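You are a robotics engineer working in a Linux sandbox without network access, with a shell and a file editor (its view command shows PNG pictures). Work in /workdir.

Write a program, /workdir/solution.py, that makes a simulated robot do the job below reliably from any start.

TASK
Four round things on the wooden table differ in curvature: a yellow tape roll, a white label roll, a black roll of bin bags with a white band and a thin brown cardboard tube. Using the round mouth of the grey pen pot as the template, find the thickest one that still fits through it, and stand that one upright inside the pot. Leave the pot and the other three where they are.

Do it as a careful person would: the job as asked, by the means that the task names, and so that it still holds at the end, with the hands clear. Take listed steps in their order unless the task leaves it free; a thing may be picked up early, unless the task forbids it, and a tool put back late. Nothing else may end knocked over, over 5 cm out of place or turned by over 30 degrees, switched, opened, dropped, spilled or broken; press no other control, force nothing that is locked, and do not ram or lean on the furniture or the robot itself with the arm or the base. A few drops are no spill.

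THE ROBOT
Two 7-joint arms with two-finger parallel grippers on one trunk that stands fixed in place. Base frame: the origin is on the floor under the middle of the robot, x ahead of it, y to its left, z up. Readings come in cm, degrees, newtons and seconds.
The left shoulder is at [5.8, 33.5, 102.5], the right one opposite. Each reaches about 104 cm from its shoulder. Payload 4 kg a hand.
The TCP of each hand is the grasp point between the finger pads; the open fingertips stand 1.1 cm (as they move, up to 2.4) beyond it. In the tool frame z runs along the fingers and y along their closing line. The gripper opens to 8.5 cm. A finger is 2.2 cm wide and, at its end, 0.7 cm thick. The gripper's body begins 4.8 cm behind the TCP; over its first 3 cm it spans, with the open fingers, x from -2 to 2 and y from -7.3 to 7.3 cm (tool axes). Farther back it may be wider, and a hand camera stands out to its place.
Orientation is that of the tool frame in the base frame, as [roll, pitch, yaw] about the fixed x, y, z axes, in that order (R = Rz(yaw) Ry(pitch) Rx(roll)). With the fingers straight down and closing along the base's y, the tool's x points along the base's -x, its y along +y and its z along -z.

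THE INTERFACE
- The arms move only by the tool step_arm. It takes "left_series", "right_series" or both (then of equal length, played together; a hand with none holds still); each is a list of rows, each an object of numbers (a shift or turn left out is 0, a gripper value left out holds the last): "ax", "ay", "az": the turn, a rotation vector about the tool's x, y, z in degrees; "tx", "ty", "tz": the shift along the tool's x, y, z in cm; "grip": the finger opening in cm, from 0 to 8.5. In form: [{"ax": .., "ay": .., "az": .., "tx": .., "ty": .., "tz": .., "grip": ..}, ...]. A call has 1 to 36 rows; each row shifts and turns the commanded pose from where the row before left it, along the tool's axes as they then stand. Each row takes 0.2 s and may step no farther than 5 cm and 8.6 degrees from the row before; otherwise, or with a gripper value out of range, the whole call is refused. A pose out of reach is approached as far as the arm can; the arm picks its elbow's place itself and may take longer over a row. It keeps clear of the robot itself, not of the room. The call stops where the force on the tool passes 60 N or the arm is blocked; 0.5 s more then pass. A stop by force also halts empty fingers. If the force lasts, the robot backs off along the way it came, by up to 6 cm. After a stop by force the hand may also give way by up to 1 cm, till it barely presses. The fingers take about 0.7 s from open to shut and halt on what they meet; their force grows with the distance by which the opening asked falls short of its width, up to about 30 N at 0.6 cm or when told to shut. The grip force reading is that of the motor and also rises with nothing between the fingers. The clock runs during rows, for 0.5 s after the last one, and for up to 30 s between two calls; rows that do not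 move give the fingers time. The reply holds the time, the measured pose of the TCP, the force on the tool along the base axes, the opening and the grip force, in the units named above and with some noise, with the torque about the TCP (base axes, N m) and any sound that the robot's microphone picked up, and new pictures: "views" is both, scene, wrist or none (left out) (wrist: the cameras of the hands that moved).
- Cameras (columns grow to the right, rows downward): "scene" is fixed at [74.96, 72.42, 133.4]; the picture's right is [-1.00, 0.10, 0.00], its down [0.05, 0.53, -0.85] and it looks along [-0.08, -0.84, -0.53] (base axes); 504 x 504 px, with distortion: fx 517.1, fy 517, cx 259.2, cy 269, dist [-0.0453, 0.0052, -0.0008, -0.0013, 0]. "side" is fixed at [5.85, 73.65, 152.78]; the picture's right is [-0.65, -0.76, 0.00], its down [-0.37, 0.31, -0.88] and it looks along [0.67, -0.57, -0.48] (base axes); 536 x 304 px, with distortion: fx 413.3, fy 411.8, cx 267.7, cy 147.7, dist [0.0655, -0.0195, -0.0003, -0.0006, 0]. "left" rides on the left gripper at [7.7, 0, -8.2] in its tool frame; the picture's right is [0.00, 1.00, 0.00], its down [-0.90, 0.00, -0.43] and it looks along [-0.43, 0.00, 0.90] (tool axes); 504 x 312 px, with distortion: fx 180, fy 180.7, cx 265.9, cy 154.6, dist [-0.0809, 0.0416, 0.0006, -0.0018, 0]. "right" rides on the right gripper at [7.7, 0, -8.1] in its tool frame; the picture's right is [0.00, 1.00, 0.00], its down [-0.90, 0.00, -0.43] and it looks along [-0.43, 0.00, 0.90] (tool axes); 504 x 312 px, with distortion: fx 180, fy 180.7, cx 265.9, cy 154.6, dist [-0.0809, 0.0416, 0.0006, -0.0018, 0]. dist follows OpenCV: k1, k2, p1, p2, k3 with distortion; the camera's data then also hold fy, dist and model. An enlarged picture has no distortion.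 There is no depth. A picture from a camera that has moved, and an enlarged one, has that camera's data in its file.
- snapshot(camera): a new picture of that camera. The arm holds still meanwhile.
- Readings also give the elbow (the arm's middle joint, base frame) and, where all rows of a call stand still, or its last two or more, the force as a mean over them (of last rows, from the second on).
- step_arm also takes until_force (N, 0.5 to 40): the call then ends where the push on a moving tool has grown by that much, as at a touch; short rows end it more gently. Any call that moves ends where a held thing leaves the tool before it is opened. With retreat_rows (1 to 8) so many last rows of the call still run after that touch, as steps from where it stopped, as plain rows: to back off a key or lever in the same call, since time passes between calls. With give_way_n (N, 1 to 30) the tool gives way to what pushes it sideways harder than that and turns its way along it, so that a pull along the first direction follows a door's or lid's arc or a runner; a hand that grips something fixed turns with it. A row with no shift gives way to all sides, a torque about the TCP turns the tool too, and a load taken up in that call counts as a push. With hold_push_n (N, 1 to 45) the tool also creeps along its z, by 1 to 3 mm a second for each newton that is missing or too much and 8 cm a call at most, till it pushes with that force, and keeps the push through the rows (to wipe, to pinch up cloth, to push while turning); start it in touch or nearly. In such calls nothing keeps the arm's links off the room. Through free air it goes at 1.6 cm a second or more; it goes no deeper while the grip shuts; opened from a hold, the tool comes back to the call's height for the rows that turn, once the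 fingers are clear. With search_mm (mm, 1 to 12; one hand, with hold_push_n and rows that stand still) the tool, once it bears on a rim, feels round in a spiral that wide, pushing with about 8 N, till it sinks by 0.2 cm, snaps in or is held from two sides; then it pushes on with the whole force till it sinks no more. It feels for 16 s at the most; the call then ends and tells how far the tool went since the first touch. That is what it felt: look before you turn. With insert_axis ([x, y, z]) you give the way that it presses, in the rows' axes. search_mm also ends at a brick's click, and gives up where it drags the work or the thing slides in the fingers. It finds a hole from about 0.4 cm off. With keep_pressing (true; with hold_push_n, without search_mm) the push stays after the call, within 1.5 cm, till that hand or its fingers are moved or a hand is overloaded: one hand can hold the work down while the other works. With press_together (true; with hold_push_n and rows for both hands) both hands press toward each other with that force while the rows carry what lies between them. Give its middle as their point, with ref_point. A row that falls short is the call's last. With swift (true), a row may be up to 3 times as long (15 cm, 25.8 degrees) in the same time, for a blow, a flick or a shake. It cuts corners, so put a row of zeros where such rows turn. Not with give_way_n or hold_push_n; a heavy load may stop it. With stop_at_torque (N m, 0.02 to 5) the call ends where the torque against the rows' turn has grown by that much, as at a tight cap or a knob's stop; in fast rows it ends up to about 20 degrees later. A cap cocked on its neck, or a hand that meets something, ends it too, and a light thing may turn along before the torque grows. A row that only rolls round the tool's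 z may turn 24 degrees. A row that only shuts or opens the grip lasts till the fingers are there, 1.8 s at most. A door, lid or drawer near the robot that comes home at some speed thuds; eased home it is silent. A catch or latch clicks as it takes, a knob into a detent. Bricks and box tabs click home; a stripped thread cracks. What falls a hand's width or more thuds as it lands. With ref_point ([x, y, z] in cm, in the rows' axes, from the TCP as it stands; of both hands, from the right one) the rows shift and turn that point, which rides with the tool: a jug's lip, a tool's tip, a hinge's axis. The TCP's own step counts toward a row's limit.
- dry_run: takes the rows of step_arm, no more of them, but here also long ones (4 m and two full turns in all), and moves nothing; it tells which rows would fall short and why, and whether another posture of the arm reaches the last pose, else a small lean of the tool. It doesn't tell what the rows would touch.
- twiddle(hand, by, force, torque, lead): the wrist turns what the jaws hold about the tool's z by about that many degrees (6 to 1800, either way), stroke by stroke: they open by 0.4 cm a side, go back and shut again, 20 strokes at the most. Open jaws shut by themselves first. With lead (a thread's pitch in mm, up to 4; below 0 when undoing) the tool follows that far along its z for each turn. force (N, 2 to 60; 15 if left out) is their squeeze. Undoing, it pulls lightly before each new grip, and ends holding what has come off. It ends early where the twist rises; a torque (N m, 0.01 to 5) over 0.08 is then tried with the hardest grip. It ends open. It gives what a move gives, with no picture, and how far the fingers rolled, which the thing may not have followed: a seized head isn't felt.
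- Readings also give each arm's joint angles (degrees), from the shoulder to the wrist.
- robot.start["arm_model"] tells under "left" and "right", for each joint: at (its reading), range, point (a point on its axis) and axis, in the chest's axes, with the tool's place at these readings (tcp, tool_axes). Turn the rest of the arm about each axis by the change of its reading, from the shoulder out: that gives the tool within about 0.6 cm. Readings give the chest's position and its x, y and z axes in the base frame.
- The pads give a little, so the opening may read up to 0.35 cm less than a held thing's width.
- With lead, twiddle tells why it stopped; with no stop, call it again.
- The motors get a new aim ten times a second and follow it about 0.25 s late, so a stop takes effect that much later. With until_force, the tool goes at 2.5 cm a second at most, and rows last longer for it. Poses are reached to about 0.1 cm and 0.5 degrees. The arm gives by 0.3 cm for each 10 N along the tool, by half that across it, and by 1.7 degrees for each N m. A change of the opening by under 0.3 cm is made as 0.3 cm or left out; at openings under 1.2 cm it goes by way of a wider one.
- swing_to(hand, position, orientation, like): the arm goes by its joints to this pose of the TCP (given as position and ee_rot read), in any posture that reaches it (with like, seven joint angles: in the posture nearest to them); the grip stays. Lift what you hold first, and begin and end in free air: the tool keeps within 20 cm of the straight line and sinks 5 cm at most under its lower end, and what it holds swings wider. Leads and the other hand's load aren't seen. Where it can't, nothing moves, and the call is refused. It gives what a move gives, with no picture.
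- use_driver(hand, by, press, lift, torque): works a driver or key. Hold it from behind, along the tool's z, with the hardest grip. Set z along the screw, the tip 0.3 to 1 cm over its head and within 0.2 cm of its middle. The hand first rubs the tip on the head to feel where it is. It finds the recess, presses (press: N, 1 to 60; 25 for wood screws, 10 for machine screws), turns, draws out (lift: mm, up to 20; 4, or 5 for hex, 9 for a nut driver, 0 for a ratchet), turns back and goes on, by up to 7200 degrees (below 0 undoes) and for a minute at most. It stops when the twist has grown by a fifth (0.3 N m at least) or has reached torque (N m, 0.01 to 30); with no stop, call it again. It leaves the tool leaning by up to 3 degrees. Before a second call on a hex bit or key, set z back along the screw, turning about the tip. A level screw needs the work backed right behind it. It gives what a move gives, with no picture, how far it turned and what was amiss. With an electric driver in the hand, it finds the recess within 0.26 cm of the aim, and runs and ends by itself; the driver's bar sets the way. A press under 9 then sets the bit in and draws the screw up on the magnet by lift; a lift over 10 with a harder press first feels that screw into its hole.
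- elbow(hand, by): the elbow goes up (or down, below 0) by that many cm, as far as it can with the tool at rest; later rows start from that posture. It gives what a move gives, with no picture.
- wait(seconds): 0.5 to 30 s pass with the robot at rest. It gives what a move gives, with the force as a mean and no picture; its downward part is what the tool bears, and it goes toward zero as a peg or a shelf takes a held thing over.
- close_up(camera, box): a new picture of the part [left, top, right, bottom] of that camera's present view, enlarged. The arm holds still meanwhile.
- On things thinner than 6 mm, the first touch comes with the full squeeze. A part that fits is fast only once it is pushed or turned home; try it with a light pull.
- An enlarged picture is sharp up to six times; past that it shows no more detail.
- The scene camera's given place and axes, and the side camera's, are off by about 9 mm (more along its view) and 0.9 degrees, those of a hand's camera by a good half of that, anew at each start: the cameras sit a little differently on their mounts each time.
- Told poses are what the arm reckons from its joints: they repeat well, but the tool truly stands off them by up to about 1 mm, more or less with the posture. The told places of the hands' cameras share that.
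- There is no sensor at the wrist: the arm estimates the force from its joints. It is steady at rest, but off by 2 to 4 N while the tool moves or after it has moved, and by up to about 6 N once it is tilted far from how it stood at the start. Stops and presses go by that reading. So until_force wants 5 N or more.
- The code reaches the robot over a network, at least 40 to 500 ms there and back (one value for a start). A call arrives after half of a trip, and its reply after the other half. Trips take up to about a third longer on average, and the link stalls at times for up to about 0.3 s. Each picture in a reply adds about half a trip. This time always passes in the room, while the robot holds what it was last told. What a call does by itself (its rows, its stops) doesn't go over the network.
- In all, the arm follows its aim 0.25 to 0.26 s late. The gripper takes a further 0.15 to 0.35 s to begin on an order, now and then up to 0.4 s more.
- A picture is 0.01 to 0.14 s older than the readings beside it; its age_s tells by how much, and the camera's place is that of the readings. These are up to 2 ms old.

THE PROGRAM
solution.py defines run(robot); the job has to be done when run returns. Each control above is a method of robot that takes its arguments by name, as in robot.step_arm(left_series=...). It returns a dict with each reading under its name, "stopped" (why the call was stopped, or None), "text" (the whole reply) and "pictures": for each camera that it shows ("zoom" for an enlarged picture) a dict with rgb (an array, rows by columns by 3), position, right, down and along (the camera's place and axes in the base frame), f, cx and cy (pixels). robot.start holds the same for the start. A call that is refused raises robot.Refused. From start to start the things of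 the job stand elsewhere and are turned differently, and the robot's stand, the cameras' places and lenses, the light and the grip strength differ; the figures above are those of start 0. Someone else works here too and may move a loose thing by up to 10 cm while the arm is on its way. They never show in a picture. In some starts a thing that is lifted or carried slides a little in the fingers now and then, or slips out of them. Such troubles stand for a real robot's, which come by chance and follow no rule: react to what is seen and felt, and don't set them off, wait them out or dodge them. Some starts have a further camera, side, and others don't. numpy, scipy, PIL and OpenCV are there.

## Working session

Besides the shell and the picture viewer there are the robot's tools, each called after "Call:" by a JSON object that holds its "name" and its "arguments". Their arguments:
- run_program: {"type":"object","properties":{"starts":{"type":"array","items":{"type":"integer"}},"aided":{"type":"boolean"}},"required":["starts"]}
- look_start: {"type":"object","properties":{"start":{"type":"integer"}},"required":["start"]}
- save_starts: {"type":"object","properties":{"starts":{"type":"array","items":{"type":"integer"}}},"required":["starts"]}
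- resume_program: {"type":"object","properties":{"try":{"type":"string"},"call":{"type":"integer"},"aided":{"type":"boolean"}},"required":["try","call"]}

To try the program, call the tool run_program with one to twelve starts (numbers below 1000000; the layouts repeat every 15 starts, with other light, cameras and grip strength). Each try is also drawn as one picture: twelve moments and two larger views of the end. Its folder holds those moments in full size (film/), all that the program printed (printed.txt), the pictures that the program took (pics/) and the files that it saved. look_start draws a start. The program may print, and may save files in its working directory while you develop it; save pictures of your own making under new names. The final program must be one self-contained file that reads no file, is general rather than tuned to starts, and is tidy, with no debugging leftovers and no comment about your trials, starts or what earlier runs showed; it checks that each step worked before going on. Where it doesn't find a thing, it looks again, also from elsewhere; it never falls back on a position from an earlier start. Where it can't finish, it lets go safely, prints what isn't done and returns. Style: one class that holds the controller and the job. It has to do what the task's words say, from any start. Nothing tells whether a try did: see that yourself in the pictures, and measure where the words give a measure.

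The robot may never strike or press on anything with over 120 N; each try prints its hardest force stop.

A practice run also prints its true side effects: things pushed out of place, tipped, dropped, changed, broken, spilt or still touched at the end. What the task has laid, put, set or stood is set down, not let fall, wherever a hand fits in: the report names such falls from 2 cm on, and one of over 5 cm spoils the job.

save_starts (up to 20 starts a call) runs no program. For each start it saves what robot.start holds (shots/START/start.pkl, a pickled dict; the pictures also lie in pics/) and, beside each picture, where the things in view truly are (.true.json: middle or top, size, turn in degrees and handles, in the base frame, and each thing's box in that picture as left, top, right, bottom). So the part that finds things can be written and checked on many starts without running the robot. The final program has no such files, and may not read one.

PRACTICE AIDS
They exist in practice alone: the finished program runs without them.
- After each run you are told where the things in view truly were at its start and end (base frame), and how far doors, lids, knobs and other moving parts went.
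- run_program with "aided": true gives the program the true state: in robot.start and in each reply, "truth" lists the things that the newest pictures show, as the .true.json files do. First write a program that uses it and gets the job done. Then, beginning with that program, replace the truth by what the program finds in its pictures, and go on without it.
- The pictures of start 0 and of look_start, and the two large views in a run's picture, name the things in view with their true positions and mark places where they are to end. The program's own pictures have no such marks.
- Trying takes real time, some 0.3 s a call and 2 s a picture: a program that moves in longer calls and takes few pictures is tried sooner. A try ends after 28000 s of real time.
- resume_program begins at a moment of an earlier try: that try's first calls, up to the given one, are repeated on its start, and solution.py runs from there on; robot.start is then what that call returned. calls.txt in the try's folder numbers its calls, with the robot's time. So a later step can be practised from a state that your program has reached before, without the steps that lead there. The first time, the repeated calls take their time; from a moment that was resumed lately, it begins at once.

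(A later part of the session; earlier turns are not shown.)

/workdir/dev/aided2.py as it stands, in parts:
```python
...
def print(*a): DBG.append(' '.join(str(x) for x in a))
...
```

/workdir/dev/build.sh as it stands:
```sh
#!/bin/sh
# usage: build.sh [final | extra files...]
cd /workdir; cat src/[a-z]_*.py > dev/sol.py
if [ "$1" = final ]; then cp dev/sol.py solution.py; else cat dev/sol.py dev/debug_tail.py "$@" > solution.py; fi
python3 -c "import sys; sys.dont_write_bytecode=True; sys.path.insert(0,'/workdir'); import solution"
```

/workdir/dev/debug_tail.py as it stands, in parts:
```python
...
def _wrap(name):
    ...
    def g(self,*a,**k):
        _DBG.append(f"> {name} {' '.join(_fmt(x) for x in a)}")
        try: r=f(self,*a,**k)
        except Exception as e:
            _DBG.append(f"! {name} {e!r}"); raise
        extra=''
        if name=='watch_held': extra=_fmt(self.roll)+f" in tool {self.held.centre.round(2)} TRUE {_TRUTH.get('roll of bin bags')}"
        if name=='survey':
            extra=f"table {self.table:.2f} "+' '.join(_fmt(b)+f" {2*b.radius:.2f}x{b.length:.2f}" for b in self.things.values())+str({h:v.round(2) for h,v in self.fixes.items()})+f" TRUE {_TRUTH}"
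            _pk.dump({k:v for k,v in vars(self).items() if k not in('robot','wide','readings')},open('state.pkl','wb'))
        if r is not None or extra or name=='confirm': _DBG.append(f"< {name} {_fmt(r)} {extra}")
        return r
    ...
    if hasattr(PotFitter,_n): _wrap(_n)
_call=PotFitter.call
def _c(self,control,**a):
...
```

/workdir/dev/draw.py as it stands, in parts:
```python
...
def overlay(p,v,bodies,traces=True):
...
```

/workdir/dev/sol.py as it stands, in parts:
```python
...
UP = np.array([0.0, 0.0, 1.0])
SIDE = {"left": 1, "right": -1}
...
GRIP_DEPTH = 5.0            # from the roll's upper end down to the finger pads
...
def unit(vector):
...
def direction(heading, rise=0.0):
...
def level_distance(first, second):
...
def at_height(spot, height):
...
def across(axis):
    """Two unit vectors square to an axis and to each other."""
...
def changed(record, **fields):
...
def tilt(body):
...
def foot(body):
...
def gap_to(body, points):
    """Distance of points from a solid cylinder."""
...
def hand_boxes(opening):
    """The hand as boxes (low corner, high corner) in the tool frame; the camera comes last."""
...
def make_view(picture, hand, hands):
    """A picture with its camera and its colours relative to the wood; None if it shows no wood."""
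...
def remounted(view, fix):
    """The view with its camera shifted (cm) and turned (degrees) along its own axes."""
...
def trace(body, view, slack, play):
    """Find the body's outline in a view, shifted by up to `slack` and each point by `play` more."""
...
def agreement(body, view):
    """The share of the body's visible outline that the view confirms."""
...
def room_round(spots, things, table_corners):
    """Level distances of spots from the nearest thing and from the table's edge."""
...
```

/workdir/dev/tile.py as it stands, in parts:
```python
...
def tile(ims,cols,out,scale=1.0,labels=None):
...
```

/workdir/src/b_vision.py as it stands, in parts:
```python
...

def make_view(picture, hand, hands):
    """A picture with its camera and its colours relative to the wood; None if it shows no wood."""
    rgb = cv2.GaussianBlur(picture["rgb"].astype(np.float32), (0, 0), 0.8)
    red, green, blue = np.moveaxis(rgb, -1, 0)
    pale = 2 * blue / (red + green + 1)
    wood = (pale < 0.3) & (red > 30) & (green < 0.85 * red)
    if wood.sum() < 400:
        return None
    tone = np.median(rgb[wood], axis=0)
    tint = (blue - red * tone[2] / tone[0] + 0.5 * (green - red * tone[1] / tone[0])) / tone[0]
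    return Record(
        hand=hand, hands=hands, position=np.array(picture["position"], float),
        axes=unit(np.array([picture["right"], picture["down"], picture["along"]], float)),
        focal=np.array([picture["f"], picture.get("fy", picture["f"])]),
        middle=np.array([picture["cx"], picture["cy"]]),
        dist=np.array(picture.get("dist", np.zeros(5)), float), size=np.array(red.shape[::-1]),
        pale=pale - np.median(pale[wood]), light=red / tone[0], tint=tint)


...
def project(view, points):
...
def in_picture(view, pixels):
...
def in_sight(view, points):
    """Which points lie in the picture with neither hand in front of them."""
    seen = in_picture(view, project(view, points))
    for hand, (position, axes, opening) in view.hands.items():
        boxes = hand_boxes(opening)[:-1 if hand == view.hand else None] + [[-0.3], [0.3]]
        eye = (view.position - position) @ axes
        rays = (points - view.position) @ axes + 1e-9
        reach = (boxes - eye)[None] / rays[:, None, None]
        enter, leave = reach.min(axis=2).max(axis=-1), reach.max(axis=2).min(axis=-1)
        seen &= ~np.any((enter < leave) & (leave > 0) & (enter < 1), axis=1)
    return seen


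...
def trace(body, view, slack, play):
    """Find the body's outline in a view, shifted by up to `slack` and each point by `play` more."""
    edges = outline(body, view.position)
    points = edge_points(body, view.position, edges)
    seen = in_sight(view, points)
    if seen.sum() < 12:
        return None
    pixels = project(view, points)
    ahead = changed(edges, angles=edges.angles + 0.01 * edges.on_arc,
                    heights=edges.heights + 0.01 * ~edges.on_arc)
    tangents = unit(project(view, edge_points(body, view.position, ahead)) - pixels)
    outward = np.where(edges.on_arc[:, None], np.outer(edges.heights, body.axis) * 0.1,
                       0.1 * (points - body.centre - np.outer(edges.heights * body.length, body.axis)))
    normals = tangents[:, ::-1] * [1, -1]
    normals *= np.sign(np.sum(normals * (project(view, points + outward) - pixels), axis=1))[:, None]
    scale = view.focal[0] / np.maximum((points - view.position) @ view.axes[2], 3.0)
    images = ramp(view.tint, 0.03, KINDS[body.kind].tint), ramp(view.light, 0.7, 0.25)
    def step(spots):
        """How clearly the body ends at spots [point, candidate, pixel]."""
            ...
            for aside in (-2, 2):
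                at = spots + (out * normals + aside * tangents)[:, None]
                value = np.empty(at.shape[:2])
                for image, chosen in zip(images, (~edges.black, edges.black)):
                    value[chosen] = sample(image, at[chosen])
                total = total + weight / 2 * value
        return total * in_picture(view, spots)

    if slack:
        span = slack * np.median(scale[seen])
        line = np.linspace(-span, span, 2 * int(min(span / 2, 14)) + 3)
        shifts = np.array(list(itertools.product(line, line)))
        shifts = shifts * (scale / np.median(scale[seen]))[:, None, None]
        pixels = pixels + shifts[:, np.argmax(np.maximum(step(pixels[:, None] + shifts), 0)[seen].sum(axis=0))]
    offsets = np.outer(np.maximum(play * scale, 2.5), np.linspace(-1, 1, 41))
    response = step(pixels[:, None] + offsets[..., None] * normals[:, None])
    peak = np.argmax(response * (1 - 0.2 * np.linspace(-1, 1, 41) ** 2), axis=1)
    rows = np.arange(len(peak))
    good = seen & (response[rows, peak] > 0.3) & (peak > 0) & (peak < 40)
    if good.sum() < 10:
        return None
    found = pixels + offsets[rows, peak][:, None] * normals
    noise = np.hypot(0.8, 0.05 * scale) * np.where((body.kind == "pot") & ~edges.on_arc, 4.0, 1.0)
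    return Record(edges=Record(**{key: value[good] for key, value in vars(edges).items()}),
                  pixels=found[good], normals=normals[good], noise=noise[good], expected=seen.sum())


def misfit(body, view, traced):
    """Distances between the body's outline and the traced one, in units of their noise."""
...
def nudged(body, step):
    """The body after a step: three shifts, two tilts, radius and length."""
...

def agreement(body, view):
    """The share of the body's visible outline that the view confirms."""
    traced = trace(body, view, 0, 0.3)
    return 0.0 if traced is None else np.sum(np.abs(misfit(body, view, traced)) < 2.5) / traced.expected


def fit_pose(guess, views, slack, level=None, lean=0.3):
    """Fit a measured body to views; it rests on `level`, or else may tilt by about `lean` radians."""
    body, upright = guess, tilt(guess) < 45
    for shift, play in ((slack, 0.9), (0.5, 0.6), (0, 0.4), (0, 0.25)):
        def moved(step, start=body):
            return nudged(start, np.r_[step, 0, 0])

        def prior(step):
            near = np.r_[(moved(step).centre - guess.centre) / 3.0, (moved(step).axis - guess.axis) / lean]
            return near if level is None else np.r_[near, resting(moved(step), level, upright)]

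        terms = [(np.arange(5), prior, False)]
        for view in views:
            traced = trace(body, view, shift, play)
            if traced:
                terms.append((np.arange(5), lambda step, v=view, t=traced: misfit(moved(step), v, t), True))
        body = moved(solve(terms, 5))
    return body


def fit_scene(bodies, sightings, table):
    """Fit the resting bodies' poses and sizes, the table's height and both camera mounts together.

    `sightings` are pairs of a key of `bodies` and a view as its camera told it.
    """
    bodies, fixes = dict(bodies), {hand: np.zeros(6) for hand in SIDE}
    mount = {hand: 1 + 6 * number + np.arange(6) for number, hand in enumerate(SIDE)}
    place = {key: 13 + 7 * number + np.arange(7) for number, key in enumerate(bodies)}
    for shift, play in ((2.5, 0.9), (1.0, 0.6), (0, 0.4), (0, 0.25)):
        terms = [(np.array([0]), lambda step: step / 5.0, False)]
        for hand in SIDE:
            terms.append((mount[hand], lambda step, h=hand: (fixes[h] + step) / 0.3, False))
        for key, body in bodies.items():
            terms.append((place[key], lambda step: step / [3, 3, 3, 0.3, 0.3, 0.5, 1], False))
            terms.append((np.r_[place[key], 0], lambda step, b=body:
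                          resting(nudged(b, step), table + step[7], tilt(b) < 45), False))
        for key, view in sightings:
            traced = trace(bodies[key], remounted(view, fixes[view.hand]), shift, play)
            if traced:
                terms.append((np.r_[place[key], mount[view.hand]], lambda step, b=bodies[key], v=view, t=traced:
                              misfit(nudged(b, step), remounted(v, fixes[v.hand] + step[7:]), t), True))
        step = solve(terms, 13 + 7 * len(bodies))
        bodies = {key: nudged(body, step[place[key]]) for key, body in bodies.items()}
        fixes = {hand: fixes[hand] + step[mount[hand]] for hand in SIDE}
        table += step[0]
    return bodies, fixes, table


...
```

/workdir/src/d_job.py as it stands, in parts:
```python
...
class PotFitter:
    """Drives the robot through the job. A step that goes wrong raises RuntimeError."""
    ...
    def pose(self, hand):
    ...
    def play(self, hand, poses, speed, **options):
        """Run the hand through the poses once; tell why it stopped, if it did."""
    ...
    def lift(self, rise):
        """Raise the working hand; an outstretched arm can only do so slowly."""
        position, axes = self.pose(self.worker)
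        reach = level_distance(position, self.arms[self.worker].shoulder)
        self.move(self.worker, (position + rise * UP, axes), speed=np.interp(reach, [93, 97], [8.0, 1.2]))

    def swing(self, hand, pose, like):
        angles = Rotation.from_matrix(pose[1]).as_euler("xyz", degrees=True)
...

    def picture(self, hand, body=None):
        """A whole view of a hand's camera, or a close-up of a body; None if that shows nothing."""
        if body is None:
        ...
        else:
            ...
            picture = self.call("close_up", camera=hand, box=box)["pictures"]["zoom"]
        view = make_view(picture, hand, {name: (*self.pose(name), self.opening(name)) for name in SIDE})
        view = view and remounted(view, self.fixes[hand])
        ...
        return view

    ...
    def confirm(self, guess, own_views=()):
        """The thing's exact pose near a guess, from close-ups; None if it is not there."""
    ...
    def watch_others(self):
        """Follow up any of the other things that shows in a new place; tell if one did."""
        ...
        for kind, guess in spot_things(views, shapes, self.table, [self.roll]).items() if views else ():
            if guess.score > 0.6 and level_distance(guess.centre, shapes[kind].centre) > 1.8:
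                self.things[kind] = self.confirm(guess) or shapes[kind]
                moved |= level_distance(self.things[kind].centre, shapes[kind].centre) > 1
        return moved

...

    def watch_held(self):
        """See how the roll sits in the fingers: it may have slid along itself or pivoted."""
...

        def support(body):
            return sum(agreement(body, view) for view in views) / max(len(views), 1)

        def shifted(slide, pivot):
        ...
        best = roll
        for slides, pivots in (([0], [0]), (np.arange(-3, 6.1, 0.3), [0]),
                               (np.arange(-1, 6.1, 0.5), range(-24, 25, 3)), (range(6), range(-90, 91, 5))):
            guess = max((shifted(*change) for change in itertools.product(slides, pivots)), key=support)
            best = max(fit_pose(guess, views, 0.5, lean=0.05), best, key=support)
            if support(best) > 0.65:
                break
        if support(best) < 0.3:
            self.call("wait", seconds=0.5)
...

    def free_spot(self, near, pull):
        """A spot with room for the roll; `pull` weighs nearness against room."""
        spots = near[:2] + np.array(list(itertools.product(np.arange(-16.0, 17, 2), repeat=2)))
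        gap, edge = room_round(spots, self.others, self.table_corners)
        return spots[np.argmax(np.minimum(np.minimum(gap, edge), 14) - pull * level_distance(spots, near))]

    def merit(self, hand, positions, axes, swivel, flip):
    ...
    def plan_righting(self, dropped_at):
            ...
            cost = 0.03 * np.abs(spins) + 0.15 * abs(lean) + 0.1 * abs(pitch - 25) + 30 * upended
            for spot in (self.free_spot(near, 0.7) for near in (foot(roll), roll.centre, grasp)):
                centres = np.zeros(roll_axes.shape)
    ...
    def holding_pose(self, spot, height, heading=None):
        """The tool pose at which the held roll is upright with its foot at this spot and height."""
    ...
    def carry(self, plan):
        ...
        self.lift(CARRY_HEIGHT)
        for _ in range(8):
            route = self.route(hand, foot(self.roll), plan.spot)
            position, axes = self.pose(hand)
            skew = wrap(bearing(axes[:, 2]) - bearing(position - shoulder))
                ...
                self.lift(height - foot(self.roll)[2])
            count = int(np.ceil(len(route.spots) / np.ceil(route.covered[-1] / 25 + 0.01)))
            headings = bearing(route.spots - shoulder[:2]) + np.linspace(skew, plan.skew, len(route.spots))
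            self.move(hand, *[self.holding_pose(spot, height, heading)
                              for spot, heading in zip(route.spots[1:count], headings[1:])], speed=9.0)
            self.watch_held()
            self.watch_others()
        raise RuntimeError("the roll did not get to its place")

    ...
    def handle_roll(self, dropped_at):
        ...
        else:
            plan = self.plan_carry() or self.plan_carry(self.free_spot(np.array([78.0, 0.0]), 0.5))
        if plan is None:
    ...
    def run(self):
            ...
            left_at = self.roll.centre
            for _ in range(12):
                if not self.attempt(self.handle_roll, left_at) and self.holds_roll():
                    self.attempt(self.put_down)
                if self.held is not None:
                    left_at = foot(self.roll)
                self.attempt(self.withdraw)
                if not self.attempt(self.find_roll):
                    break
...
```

View /workdir/runs/006_start1/film.png

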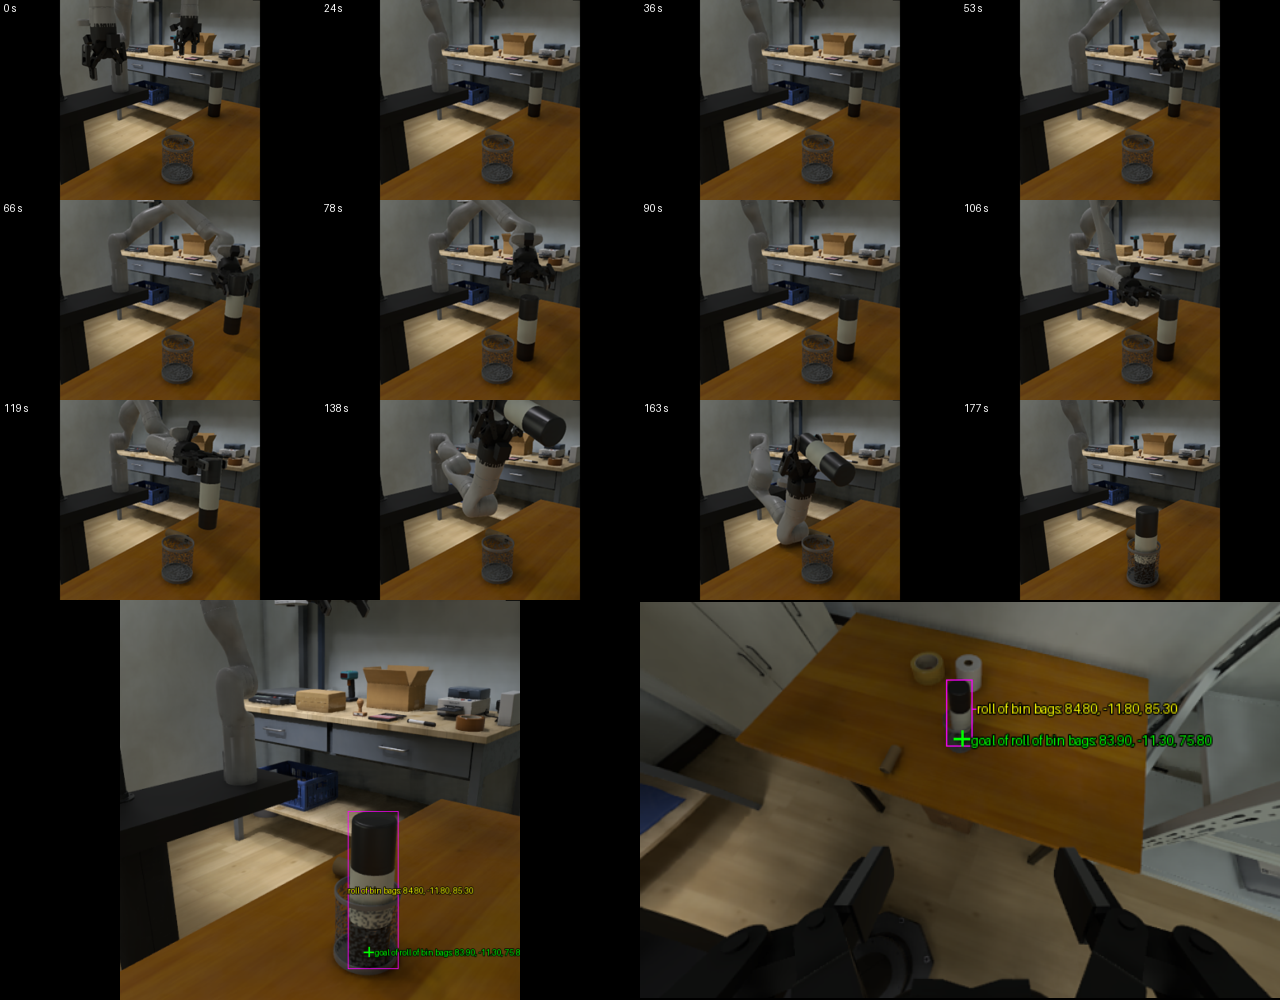

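```bash
cd /workdir && cat dev/data.py dev/tile.py dev/draw.py dev/t_plan.py; cat > dev/logv.py <<'EOF'
import sys,pickle; sys.dont_write_bytecode=True
sys.path[:0]=['/workdir/dev']
import numpy as np, cv2
from sol import *
from tile import tile
def load(run):
    return pickle.load(open(f'/workdir/runs/{run}/log.pkl','rb'))
def state(run):
    return pickle.load(open(f'/workdir/runs/{run}/state.pkl','rb'))
def pic(log,i):
    (c,p),=log[i][1]['pictures'].items()
    return {**p,'rgb':cv2.imdecode(p['rgb'],1)}
def readings(log,i):
    R={}
    for c,r in log[:i+1]: R.update(r)
    return R
def hands(log,i):
    R=readings(log,i)
    return {h:(np.array(R[h+'_position']),Rotation.from_euler('xyz',R[h+'_ee_rot'],degrees=True).as_matrix(),R[h+'_width']) for h in SIDE}
def view(log,i,fixes=None):
    p=pic(log,i); H=hands(log,i)
    h=min(SIDE,key=lambda h:np.linalg.norm(H[h][0]+H[h][1]@[7.7,0,-8.2]-p['position']))
    v=make_view(p,h,H)
    if v and fixes: v=remounted(v,fixes[h])
    if v: v.rgb=p['rgb']
    return v
if __name__=='__main__':
    log=load(sys.argv[1]); idx=[int(a) for a in sys.argv[2:]]
    idx=[i for i in idx if log[i][1].get('pictures')]
    tile([pic(log,i)['rgb'] for i in idx],3,'/workdir/dev/t.png',1,[str(i) for i in idx])
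EOF
python3 dev/logv.py 006_start1 45 46 47 49 50 51 79 80 81 82 74 75
```

```text
import pickle,glob,numpy as np
def load(run):
    return pickle.load(open(f'/workdir/runs/{run}/log.pkl','rb'))
def runs(prefix): return sorted((f.split('/')[-2] for f in glob.glob(f'/workdir/runs/{prefix}*/log.pkl')),key=lambda r:(r[:3],int(r.split('start')[1])))
NAMES={'roll of bin bags':'bags','pen pot':'pot','empty roll core':'tube','packing tape roll':'tape','label roll':'labels'}
def first_truth(log):
    d={}
    for tag,r in log:
        for t in r.get('truth') or []:
            if 'centre' in t and t['name'] in NAMES: d.setdefault(NAMES[t['name']],t)
    return d
def project(pic,P):
    d=np.asarray(P,float)-pic['position']; z=d@pic['along']; x=d@pic['right']/z; y=d@pic['down']/z
    if 'dist' in pic:
        k1,k2,p1,p2,k3=pic['dist']; r2=x*x+y*y; k=1+k1*r2+k2*r2*r2+k3*r2**3
        x,y=x*k+2*p1*x*y+p2*(r2+2*x*x),y*k+p1*(r2+2*y*y)+2*p2*x*y
    return np.stack([pic['cx']+pic['f']*x,pic['cy']+pic.get('fy',pic['f'])*y],-1)
import sys,cv2,numpy as np
def tile(ims,cols,out,scale=1.0,labels=None):
    ims=[cv2.resize(i,None,fx=scale,fy=scale,interpolation=cv2.INTER_AREA) if scale!=1 else i.copy() for i in ims]
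    H=max(i.shape[0] for i in ims);W=max(i.shape[1] for i in ims)
    rows=(len(ims)+cols-1)//cols
    o=np.zeros((rows*H,cols*W,3),np.uint8)
    for k,i in enumerate(ims):
        if labels: cv2.putText(i,str(labels[k]),(3,14),0,0.5,(0,255,255),1)
        o[k//cols*H:k//cols*H+i.shape[0],k%cols*W:k%cols*W+i.shape[1]]=i
    cv2.imwrite(out,o)
if __name__=='__main__':
    fs=sys.argv[3:]
    tile([cv2.imread(f) for f in fs],int(sys.argv[1]),'dev/t.png',float(sys.argv[2]),[f[-26:] for f in fs])
from sol import *
def overlay(p,v,bodies,traces=True):
    im=(255*(p['rgb'][...,::-1]/255)**0.7).astype(np.uint8).copy()
    for b in bodies:
        e=outline(b,v.position); P=edge_points(b,v.position,e); s=in_sight(v,P)
        for u,k in zip(project(v,P),s): cv2.circle(im,tuple(np.round(u*4).astype(int)),4,(0,255,0) if k else (255,0,255),-1,cv2.LINE_AA,2)
    return im
import sys,time,pickle,json,glob; sys.path.insert(0,'/workdir/dev')
from sol import *
np.set_printoptions(precision=1,suppress=True,linewidth=170)
def job_for(i):
    s=pickle.load(open(f'/workdir/shots/{i}/start.pkl','rb')); d={}
    for f in glob.glob(f'/workdir/shots/{i}/pics/*.true.json'):
        for t in json.load(open(f))['things']: d[t['name']]=t
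    j=PotFitter(Record(start=s)); j.table=75.4; j.chosen='bags'; j.mouth=7.5
    t=d['empty roll core']; c=np.array(t['centre']); R=turn(UP,t['yaw']+90)
    B=lambda k,c,r,l,a=UP: Record(kind=k,centre=np.array(c,float),radius=r,length=l,axis=a)
    j.things={'bags':B('bags',d['roll of bin bags']['centre'],2.6,19),'pot':B('pot',at_height(d['pen pot'].get('centre') or d['pen pot']['top'],80.3),4,9.8),
      'tube':B('tube',c,1.55,8,R[:,0]),'tape':B('tape',c+R@[37,4.8,.8],5.4,4.8),'labels':B('labels',c+R@[37,-10.2,2.4],4.1,8)}
    j.table_corners=cv2.convexHull(np.array([(c+R@[x,y,0])[:2] for x in(-9,58) for y in(-65,55)],np.float32))[:,0].astype(float)
    return j
if __name__=='__main__':
  for i in range(15):
    j=job_for(i); t=time.time(); p=j.plan_carry(); sh=j.arms[p.hand].shoulder
    q=joint_angles(j.arms[p.hand],p.positions,p.axes,0,True); r=j.route(p.hand,j.roll.centre,None); g,e=room_round(r.spots,[b for b in j.others if b.kind!='pot'],j.table_corners)
    print(i,'%.1fs'%(time.time()-t),p.hand,'worth %.1f pitch %.0f skew %.0f %.0f'%(p.worth,np.degrees(np.arcsin(-p.axes[0][2,2])),wrap(bearing(p.axes[2][:,2])-bearing(p.positions[2]-sh)),p.skew),level_distance(p.positions[[2,-5,-3]],sh),q[2].round(),'route %.0f gap %.1f edge %.1f'%(r.covered[-1],g.min()-2.6,e.min()),r.open,'clear %.1f'%hand_clearance(p.positions,p.axes,8.5,j.others))
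```

View /workdir/dev/t.png

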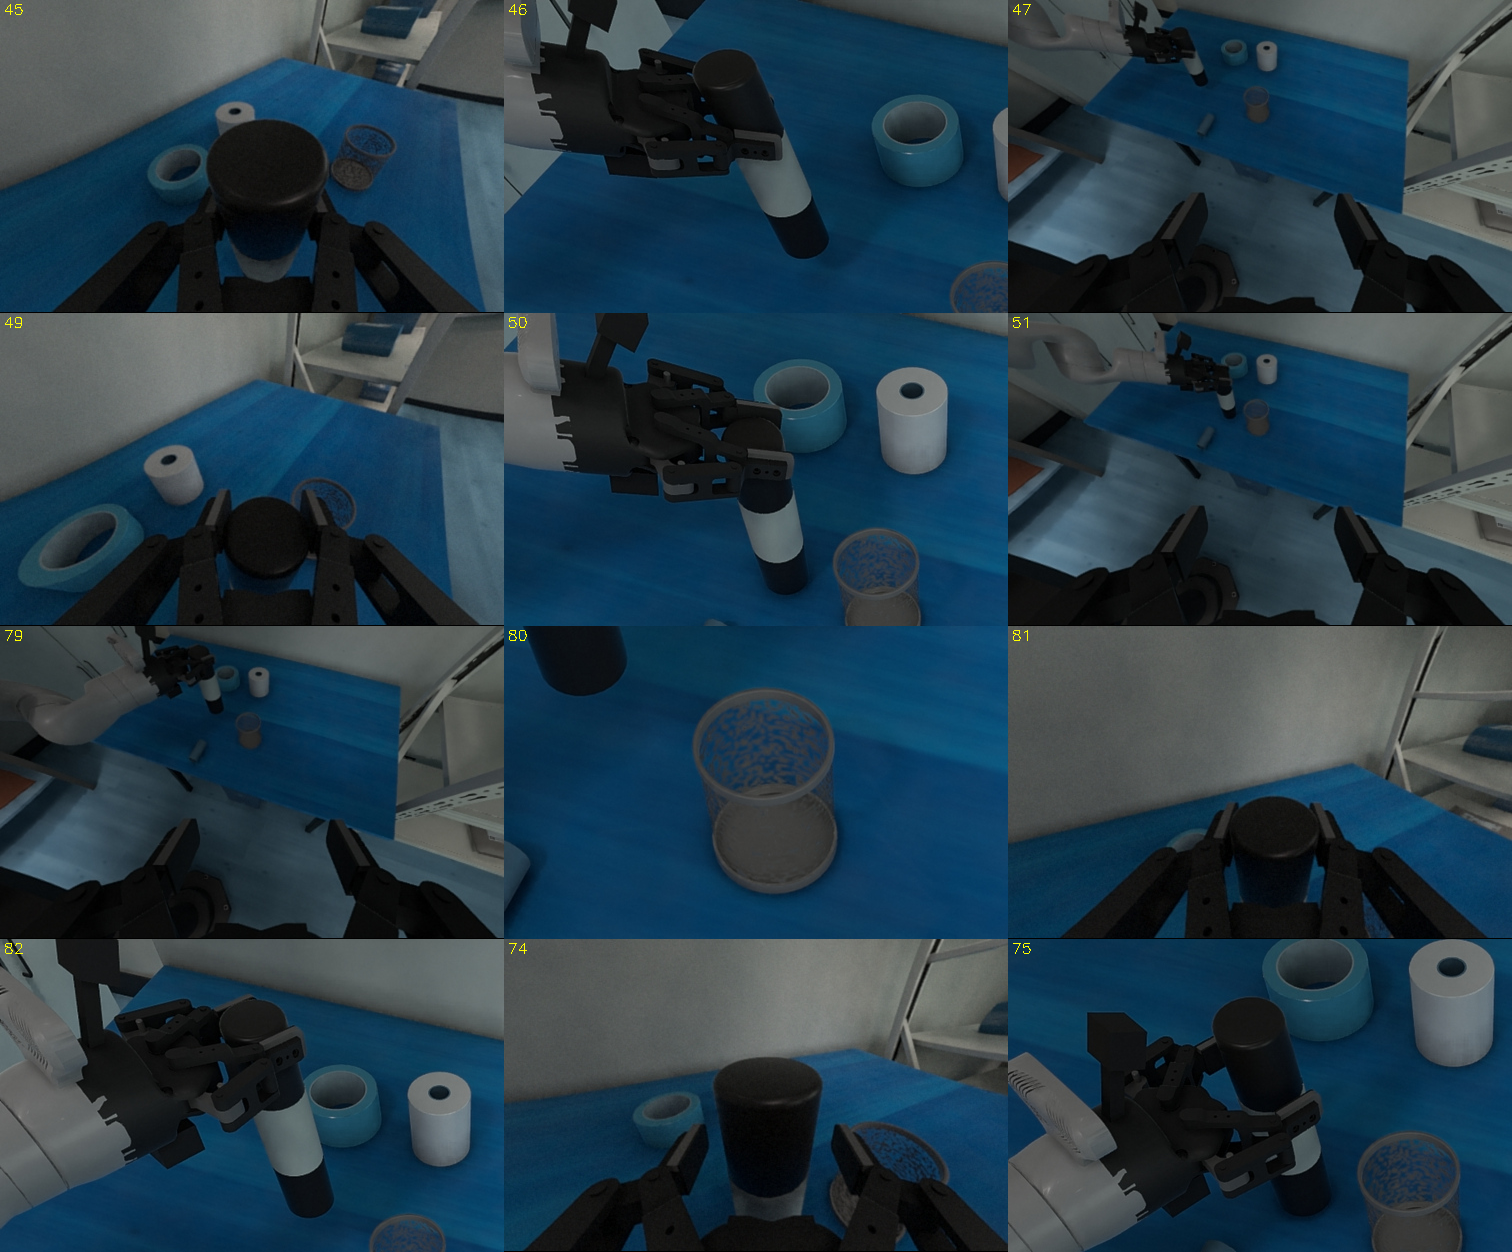

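```bash
cd /workdir && sed -i "s/tile(\[pic(log,i)\['rgb'\] for/tile([pic(log,i)['rgb'][...,::-1] for/" dev/logv.py && cat > dev/t_held.py <<'EOF'
from logv import *
from draw import overlay
log=load('006_start1'); S=state('006_start1')
vs=[view(log,i,S['fixes']) for i in (81,82)]
b=changed(S['things']['bags'],centre=np.array([83.3,0.7,95.1]),axis=UP)
w=changed(b,centre=np.array([76.05,3.81,103.12]),axis=direction(-24,1.6))
ims=[]
for body in (b,w):
  for v in vs:
    t=trace(body,v,0,0.3); print(agreement(body,v), t and t.expected)
    ims.append(overlay({'rgb':v.rgb},v,[body]))
tile(ims,2,'/workdir/dev/t.png')
EOF
cd dev && python3 t_held.py
```

```text
0.0 None
0.90625 64
0.0 None
0.0 None
```

View /workdir/dev/t.png

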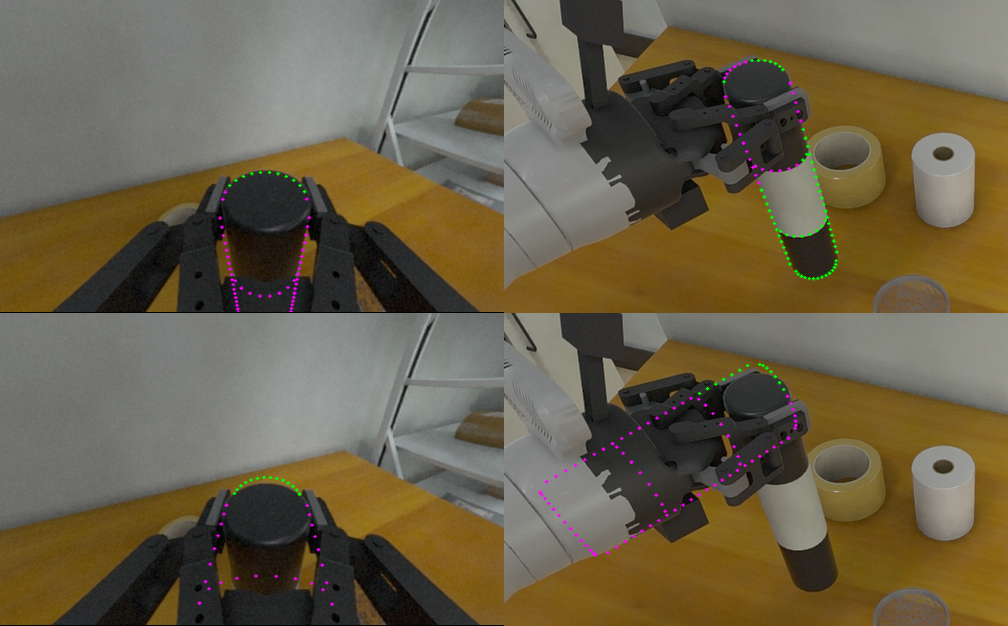

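```bash
cd /workdir && python3 - <<'EOF'
import re
p='src/b_vision.py'; s=open(p).read()
s=s.replace('''    if seen.sum() < 12:
        return None
    pixels = project(view, points)
''','''    pixels = project(view, points)
''')
s=s.replace('''    if slack:
        span =''','''    if slack and seen.sum() >= 12:
        span =''')
s=s.replace('''    if good.sum() < 10:
        return None
''','''    good &= good.sum() >= 6
''')
s=s.replace('''def agreement(body, view):
    """The share of the body's visible outline that the view confirms."""
    traced = trace(body, view, 0, 0.3)
    return 0.0 if traced is None else np.sum(np.abs(misfit(body, view, traced)) < 2.5) / traced.expected
''','''def agreement(body, *views):
    """The share of the body's visible outline that the views confirm; a mere scrap counts for less."""
    traces = [trace(body, view, 0, 0.3) for view in views]
    confirmed = sum(np.sum(np.abs(misfit(body, view, traced)) < 2.5) for view, traced in zip(views, traces))
    return confirmed / max(sum(traced.expected for traced in traces), 1.6 * body.length + 6 * body.radius)
''')
s=s.replace('''            traced = trace(body, view, shift, play)
            if traced:
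                terms.append((np.arange(5), lambda step, v=view, t=traced: misfit(moved(step), v, t), True))
''','''            traced = trace(body, view, shift, play)
            terms.append((np.arange(5), lambda step, v=view, t=traced: misfit(moved(step), v, t), True))
''')
s=s.replace('''            if traced:
                terms.append((np.r_[place[key], mount[view.hand]], lambda step, b=bodies[key], v=view, t=traced:
                              misfit(nudged(b, step), remounted(v, fixes[v.hand] + step[7:]), t), True))
''','''            terms.append((np.r_[place[key], mount[view.hand]], lambda step, b=bodies[key], v=view, t=traced:
                          misfit(nudged(b, step), remounted(v, fixes[v.hand] + step[7:]), t), True))
''')
open(p,'w').write(s)
p='src/d_job.py'; s=open(p).read()
s=s.replace('''            return sum(agreement(body, view) for view in views) / max(len(views), 1)
''','''            return agreement(body, *views)
''')
s=s.replace('''        for slides, pivots in (([0], [0]), (np.arange(-3, 6.1, 0.3), [0]),
                               (np.arange(-1, 6.1, 0.5), range(-24, 25, 3)), (range(6), range(-90, 91, 5))):
''','''        most = self.grip_left() + 1.0
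        for slides, pivots in (([0], [0]), (np.arange(-3, most, 0.3), [0]),
                               (np.arange(-1, most, 0.5), range(-30, 31, 3))):
''')
s=s.replace("if support(best) > 0.65:","if support(best) > 0.75:").replace("if support(best) < 0.3:","if support(best) < 0.35:")
s=s.replace('''    def watch_held(self):''','''    def grip_left(self):
        """How much of the held roll is above the middle of the finger pads."""
        return self.held.centre @ self.held.axis + self.held.length / 2

    def watch_held(self):''')
open(p,'w').write(s)
EOF
dev/build.sh && cd dev && python3 t_held.py; cut -c1-260 ../runs/006_start0/dbg.txt | tail -42
```

```text
0.19680204617876157 11
0.90625 64
0.06560068205958719 14
0.0 14
< confirm <bags [96.95 -4.01 85.02] tilt 0.0 head -11> 
> confirm <pot [69.   35.   80.46] tilt 0.0 head 0>
< confirm None 
  #40 step_arm left t=43.3 [96.85, -4.07, 89.41] q=[15, 83, -1, 37, 46, -33, -37] F=[-2.1, 3.6, -0.7] w=8.53  
> confirm <bags [96.95 -4.01 85.02] tilt 0.0 head -11> .
< confirm <bags [97.01 -3.98 84.99] tilt 0.1 head 46> 
  #43 step_arm left t=46.2 [96.87, -4.02, 89.51] q=[15, 83, -1, 37, 45, -33, -37] F=[-1.7, 4.4, 0.7] w=5.13  
> carry <plan left worth 2.6 grasp [96.9 -4.1 89.5] z [ 0.79 -0.6  -0.09] end z [ 0.98 -0.19 -0.09] swivel 0 flip True spot None skew 0.0>
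> lift 4.5
  #44 step_arm left t=52.0 [96.84, -4.11, 93.98] q=[15, 78, -1, 40, 48, -31, -40] F=[-1.5, 3.8, -4.1] w=5.13  
  #45 step_arm left t=55.1 [90.47, 5.88, 94.04] q=[21, 64, 7, 76, 1, -46, -7] F=[-1.2, 2.1, -5.0] w=5.13  
> watch_held 
< watch_held None <bags [90.68  5.81 89.41] tilt 0.2 head -125> in tool [-4.59 -0.01  0.6 ] TRUE ([90.7, 5.8, 89.5], 0)
> confirm <pot [120.    -1.    80.46] tilt 0.0 head 0>
< confirm None 
> bring_over_pot 
> lift 9.397173322036025
  #50 step_arm left t=59.0 [90.51, 5.98, 103.4] q=[21, 55, 6, 77, 2, -37, -7] F=[-0.8, 4.2, -5.8] w=5.13  
> confirm <pot [91.56 16.47 80.47] tilt 0.0 head 75>
< confirm <pot [91.59 16.5  80.46] tilt 0.0 head 129> 
> watch_held 
< watch_held None <bags [90.72  5.91 98.77] tilt 0.2 head -129> in tool [-4.59 -0.01  0.6 ] TRUE ([90.7, 5.8, 98.9], 0)
  #55 step_arm left t=62.7 [91.32, 16.52, 103.43] q=[8, 53, 2, 80, 18, -40, -15] F=[-1.9, 1.2, -6.2] w=5.13  
> confirm <pot [91.59 16.5  80.46] tilt 0.0 head 129>
< confirm <pot [91.57 16.48 80.46] tilt 0.0 head 126> 
> watch_held 
< watch_held None <bags [91.51 16.45 98.77] tilt 0.5 head -9> in tool [-4.63 -0.01  0.59] TRUE ([91.5, 16.5, 98.8], 0)
> lower [91.57 16.48 80.46]
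  #59 step_arm left t=70.5 [91.33, 16.49, 89.89] q=[9, 68, 4, 79, 14, -53, -11] F=[-1.8, 4.4, -1.8] w=5.13 stopped in row 25 (left hand): the force on the tool changed by as much as  
> watch_held 
< watch_held None <bags [91.51 16.4  85.28] tilt 0.2 head 90> in tool [-4.58  0.01  0.58] TRUE ([91.5, 16.4, 85.4], 0)
< lower True 
> withdraw 
  #62 step_arm left t=72.6 [91.33, 16.5, 89.89] q=[9, 68, 4, 79, 14, -53, -11] F=[-1.8, 4.2, -1.7] w=8.53  
  #63 step_arm left t=75.4 [81.78, 19.59, 90.76] q=[7, 61, 4, 101, 14, -68, -8] F=[0.9, 3.4, -4.1] w=8.53  
  #64 step_arm left t=78.0 [76.95, 18.38, 108.5] q=[9, 35, 3, 111, 15, -52, -11] F=[-3.6, 1.7, -3.4] w=8.53  
> find_roll 
  #65 swing_to left t=84.0 [46.98, 29.96, 119.98] q=[-10, -16, 3, 110, -32, 48, 47] F=[-0.4, 2.1, -2.7] w=8.53  
> confirm <bags [93.   17.   85.06] tilt 0.0 head 0>
< confirm <bags [91.63 16.46 85.13] tilt 0.0 head 37> 
> confirm <pot [91.57 16.48 80.46] tilt 0.0 head 126>
< confirm <pot [91.6  16.5  80.46] tilt 0.0 head 82> 
```

```bash
cd /workdir && python3 - <<'EOF'
p='src/b_vision.py'; s=open(p).read()
s=s.replace('''def make_view(picture, hand, hands):
    """A picture with its camera and its colours relative to the wood; None if it shows no wood."""
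''','''def make_view(picture, hand, screens):
    """A picture with its camera and its colours relative to the wood; None if it shows no wood.

    `screens` are the robot's parts that may block the view, each as origin, axes and boxes.
    """
''')
s=s.replace("hand=hand, hands=hands, position","hand=hand, screens=screens, position")
s=s.replace('''    """Which points lie in the picture with neither hand in front of them."""
    seen = in_picture(view, project(view, points))
    for hand, (position, axes, opening) in view.hands.items():
        boxes = hand_boxes(opening)[:-1 if hand == view.hand else None] + [[-0.3], [0.3]]
        eye = (view.position - position) @ axes
        rays = (points - view.position) @ axes + 1e-9
        reach = (boxes - eye)[None] / rays[:, None, None]
''','''    """Which points lie in the picture with no part of the robot in front of them."""
    seen = in_picture(view, project(view, points))
    for origin, axes, boxes in view.screens:
        eye = (view.position - origin) @ axes
        rays = (points - view.position) @ axes + 1e-9
        reach = (boxes + [[-0.3], [0.3]] - eye)[None] / rays[:, None, None]
''')
open(p,'w').write(s)

p='src/d_job.py'; s=open(p).read()
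s=s.replace('''    def picture(self, hand, body=None):''','''    def screens(self, camera):
        """The hands and forearms, as far as they can block this camera's view."""
        parts = []
        for hand, arm in self.arms.items():
            position, axes = self.pose(hand)
            parts.append((position, axes, hand_boxes(self.opening(hand))[:-1 if hand == camera else None]))
            wrist = position - arm.hand * axes[:, 2]
            along = unit(self.readings[f"{hand}_elbow"] - wrist)
            parts.append((wrist, np.column_stack([*across(along), along]), np.array([[[-4, -4, 0], [4, 4, arm.fore]]])))
        return parts

    def picture(self, hand, body=None):''')
s=s.replace("make_view(picture, hand, {name: (*self.pose(name), self.opening(name)) for name in SIDE})","make_view(picture, hand, self.screens(hand))")
s=s.replace('''            if guess.score > 0.6 and level_distance(guess.centre, shapes[kind].centre) > 1.8:
                self.things[kind] = self.confirm(guess) or shapes[kind]
                moved |= level_distance(self.things[kind].centre, shapes[kind].centre) > 1
''','''            known = shapes[kind]
            vacant = all(gap_to(body, guess.centre) > 0 for body in self.others if body.kind != kind)
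            if guess.score > 0.5 and vacant and 1.8 < level_distance(guess.centre, known.centre) < 16:
                self.things[kind] = self.confirm(known) or self.confirm(guess) or known
                moved |= level_distance(self.things[kind].centre, known.centre) > 1
''')
s=s.replace('''    def free_spot(self, near, pull):
        """A spot with room for the roll; `pull` weighs nearness against room."""
        spots = near[:2] + np.array(list(itertools.product(np.arange(-16.0, 17, 2), repeat=2)))
        gap, edge = room_round(spots, self.others, self.table_corners)
        return spots[np.argmax(np.minimum(np.minimum(gap, edge), 14) - pull * level_distance(spots, near))]
''','''    def free_spot(self, near, room=14.0):
        """A spot close by with that much room round it, or as much as there is."""
        spots = near[:2] + np.array(list(itertools.product(np.arange(-16.0, 17, 2), repeat=2)))
        gap, edge = room_round(spots, self.others, self.table_corners)
        return spots[np.argmax(np.minimum(np.minimum(gap, edge), room) - 0.6 * level_distance(spots, near))]
''')
s=s.replace("self.free_spot(near, 0.7)","self.free_spot(near)").replace("self.free_spot(np.array([78.0, 0.0]), 0.5)","self.free_spot(np.array([78.0, 0.0]))")
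s=s.replace('''        for _ in range(8):
            route = self.route(hand, foot(self.roll), plan.spot)
''','''        for _ in range(12):
            self.watch_held()
            if self.grip_left() < GRIP_DEPTH / 2:
                raise RuntimeError("the roll has slid down in the fingers")
            self.watch_others()
            route = self.route(hand, foot(self.roll), plan.spot)
''')
s=s.replace('''headings[1:])], speed=9.0)
            self.watch_held()
            self.watch_others()
''','''headings[1:])], speed=9.0)
''')
s=s.replace("route.covered[-1] / 25 + 0.01","route.covered[-1] / 18 + 0.01")
s=s.replace('''        position, axes = self.pose(self.worker)
        roll = self.roll
        if level_distance(foot(roll), self.things["pot"].centre) > 1 or foot(roll)[2] > self.table + self.things["pot"].length:
            position = position + at_height(self.free_spot(roll.centre, 0.7) - roll.centre[:2], 0)
''','''        if tilt(self.roll) < 30:
            self.play(self.worker, [self.holding_pose(foot(self.roll), foot(self.roll)[2])], 6.0)
        position, axes = self.pose(self.worker)
        roll = self.roll
        if gap_to(self.things["pot"], foot(roll)) > 0:
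            position = position + at_height(self.free_spot(roll.centre, roll.radius + 3) - roll.centre[:2], 0)
''')
open(p,'w').write(s)
p='dev/logv.py'; s=open(p).read()
s=s.replace("v=make_view(p,h,H)","j=PotFitter(Record(start=log[0][1])); j.readings=readings(log,i); v=make_view(p,h,j.screens(h))")
open(p,'w').write(s)
p='dev/debug_tail.py'; s=open(p).read()
s=s.replace("        extra=''\n","        extra=''\n        if name=='confirm': extra=f\"agree {np.round(_AG[-4:],2)} TRUE {_TRUTH.get({'bags':'roll of bin bags','pot':'pen pot'}.get(a[0].kind))}\"; _AG.clear()\n")
s=s.replace("""in tool {self.held.centre.round(2)} TRUE""","""in tool {self.held.centre.round(2)} agree {_AG[-1]:.2f} TRUE""")
s=s.replace("        if r is not None or extra","        _AG.clear()\n        if r is not None or extra")
s=s.replace("_call=PotFitter.call","_AG=[]; _agree=agreement\ndef agreement(*a):\n    _AG.append(_agree(*a)); return _AG[-1]\n_call=PotFitter.call")
open(p,'w').write(s)
EOF
dev/build.sh
```

```text
(no output)
```

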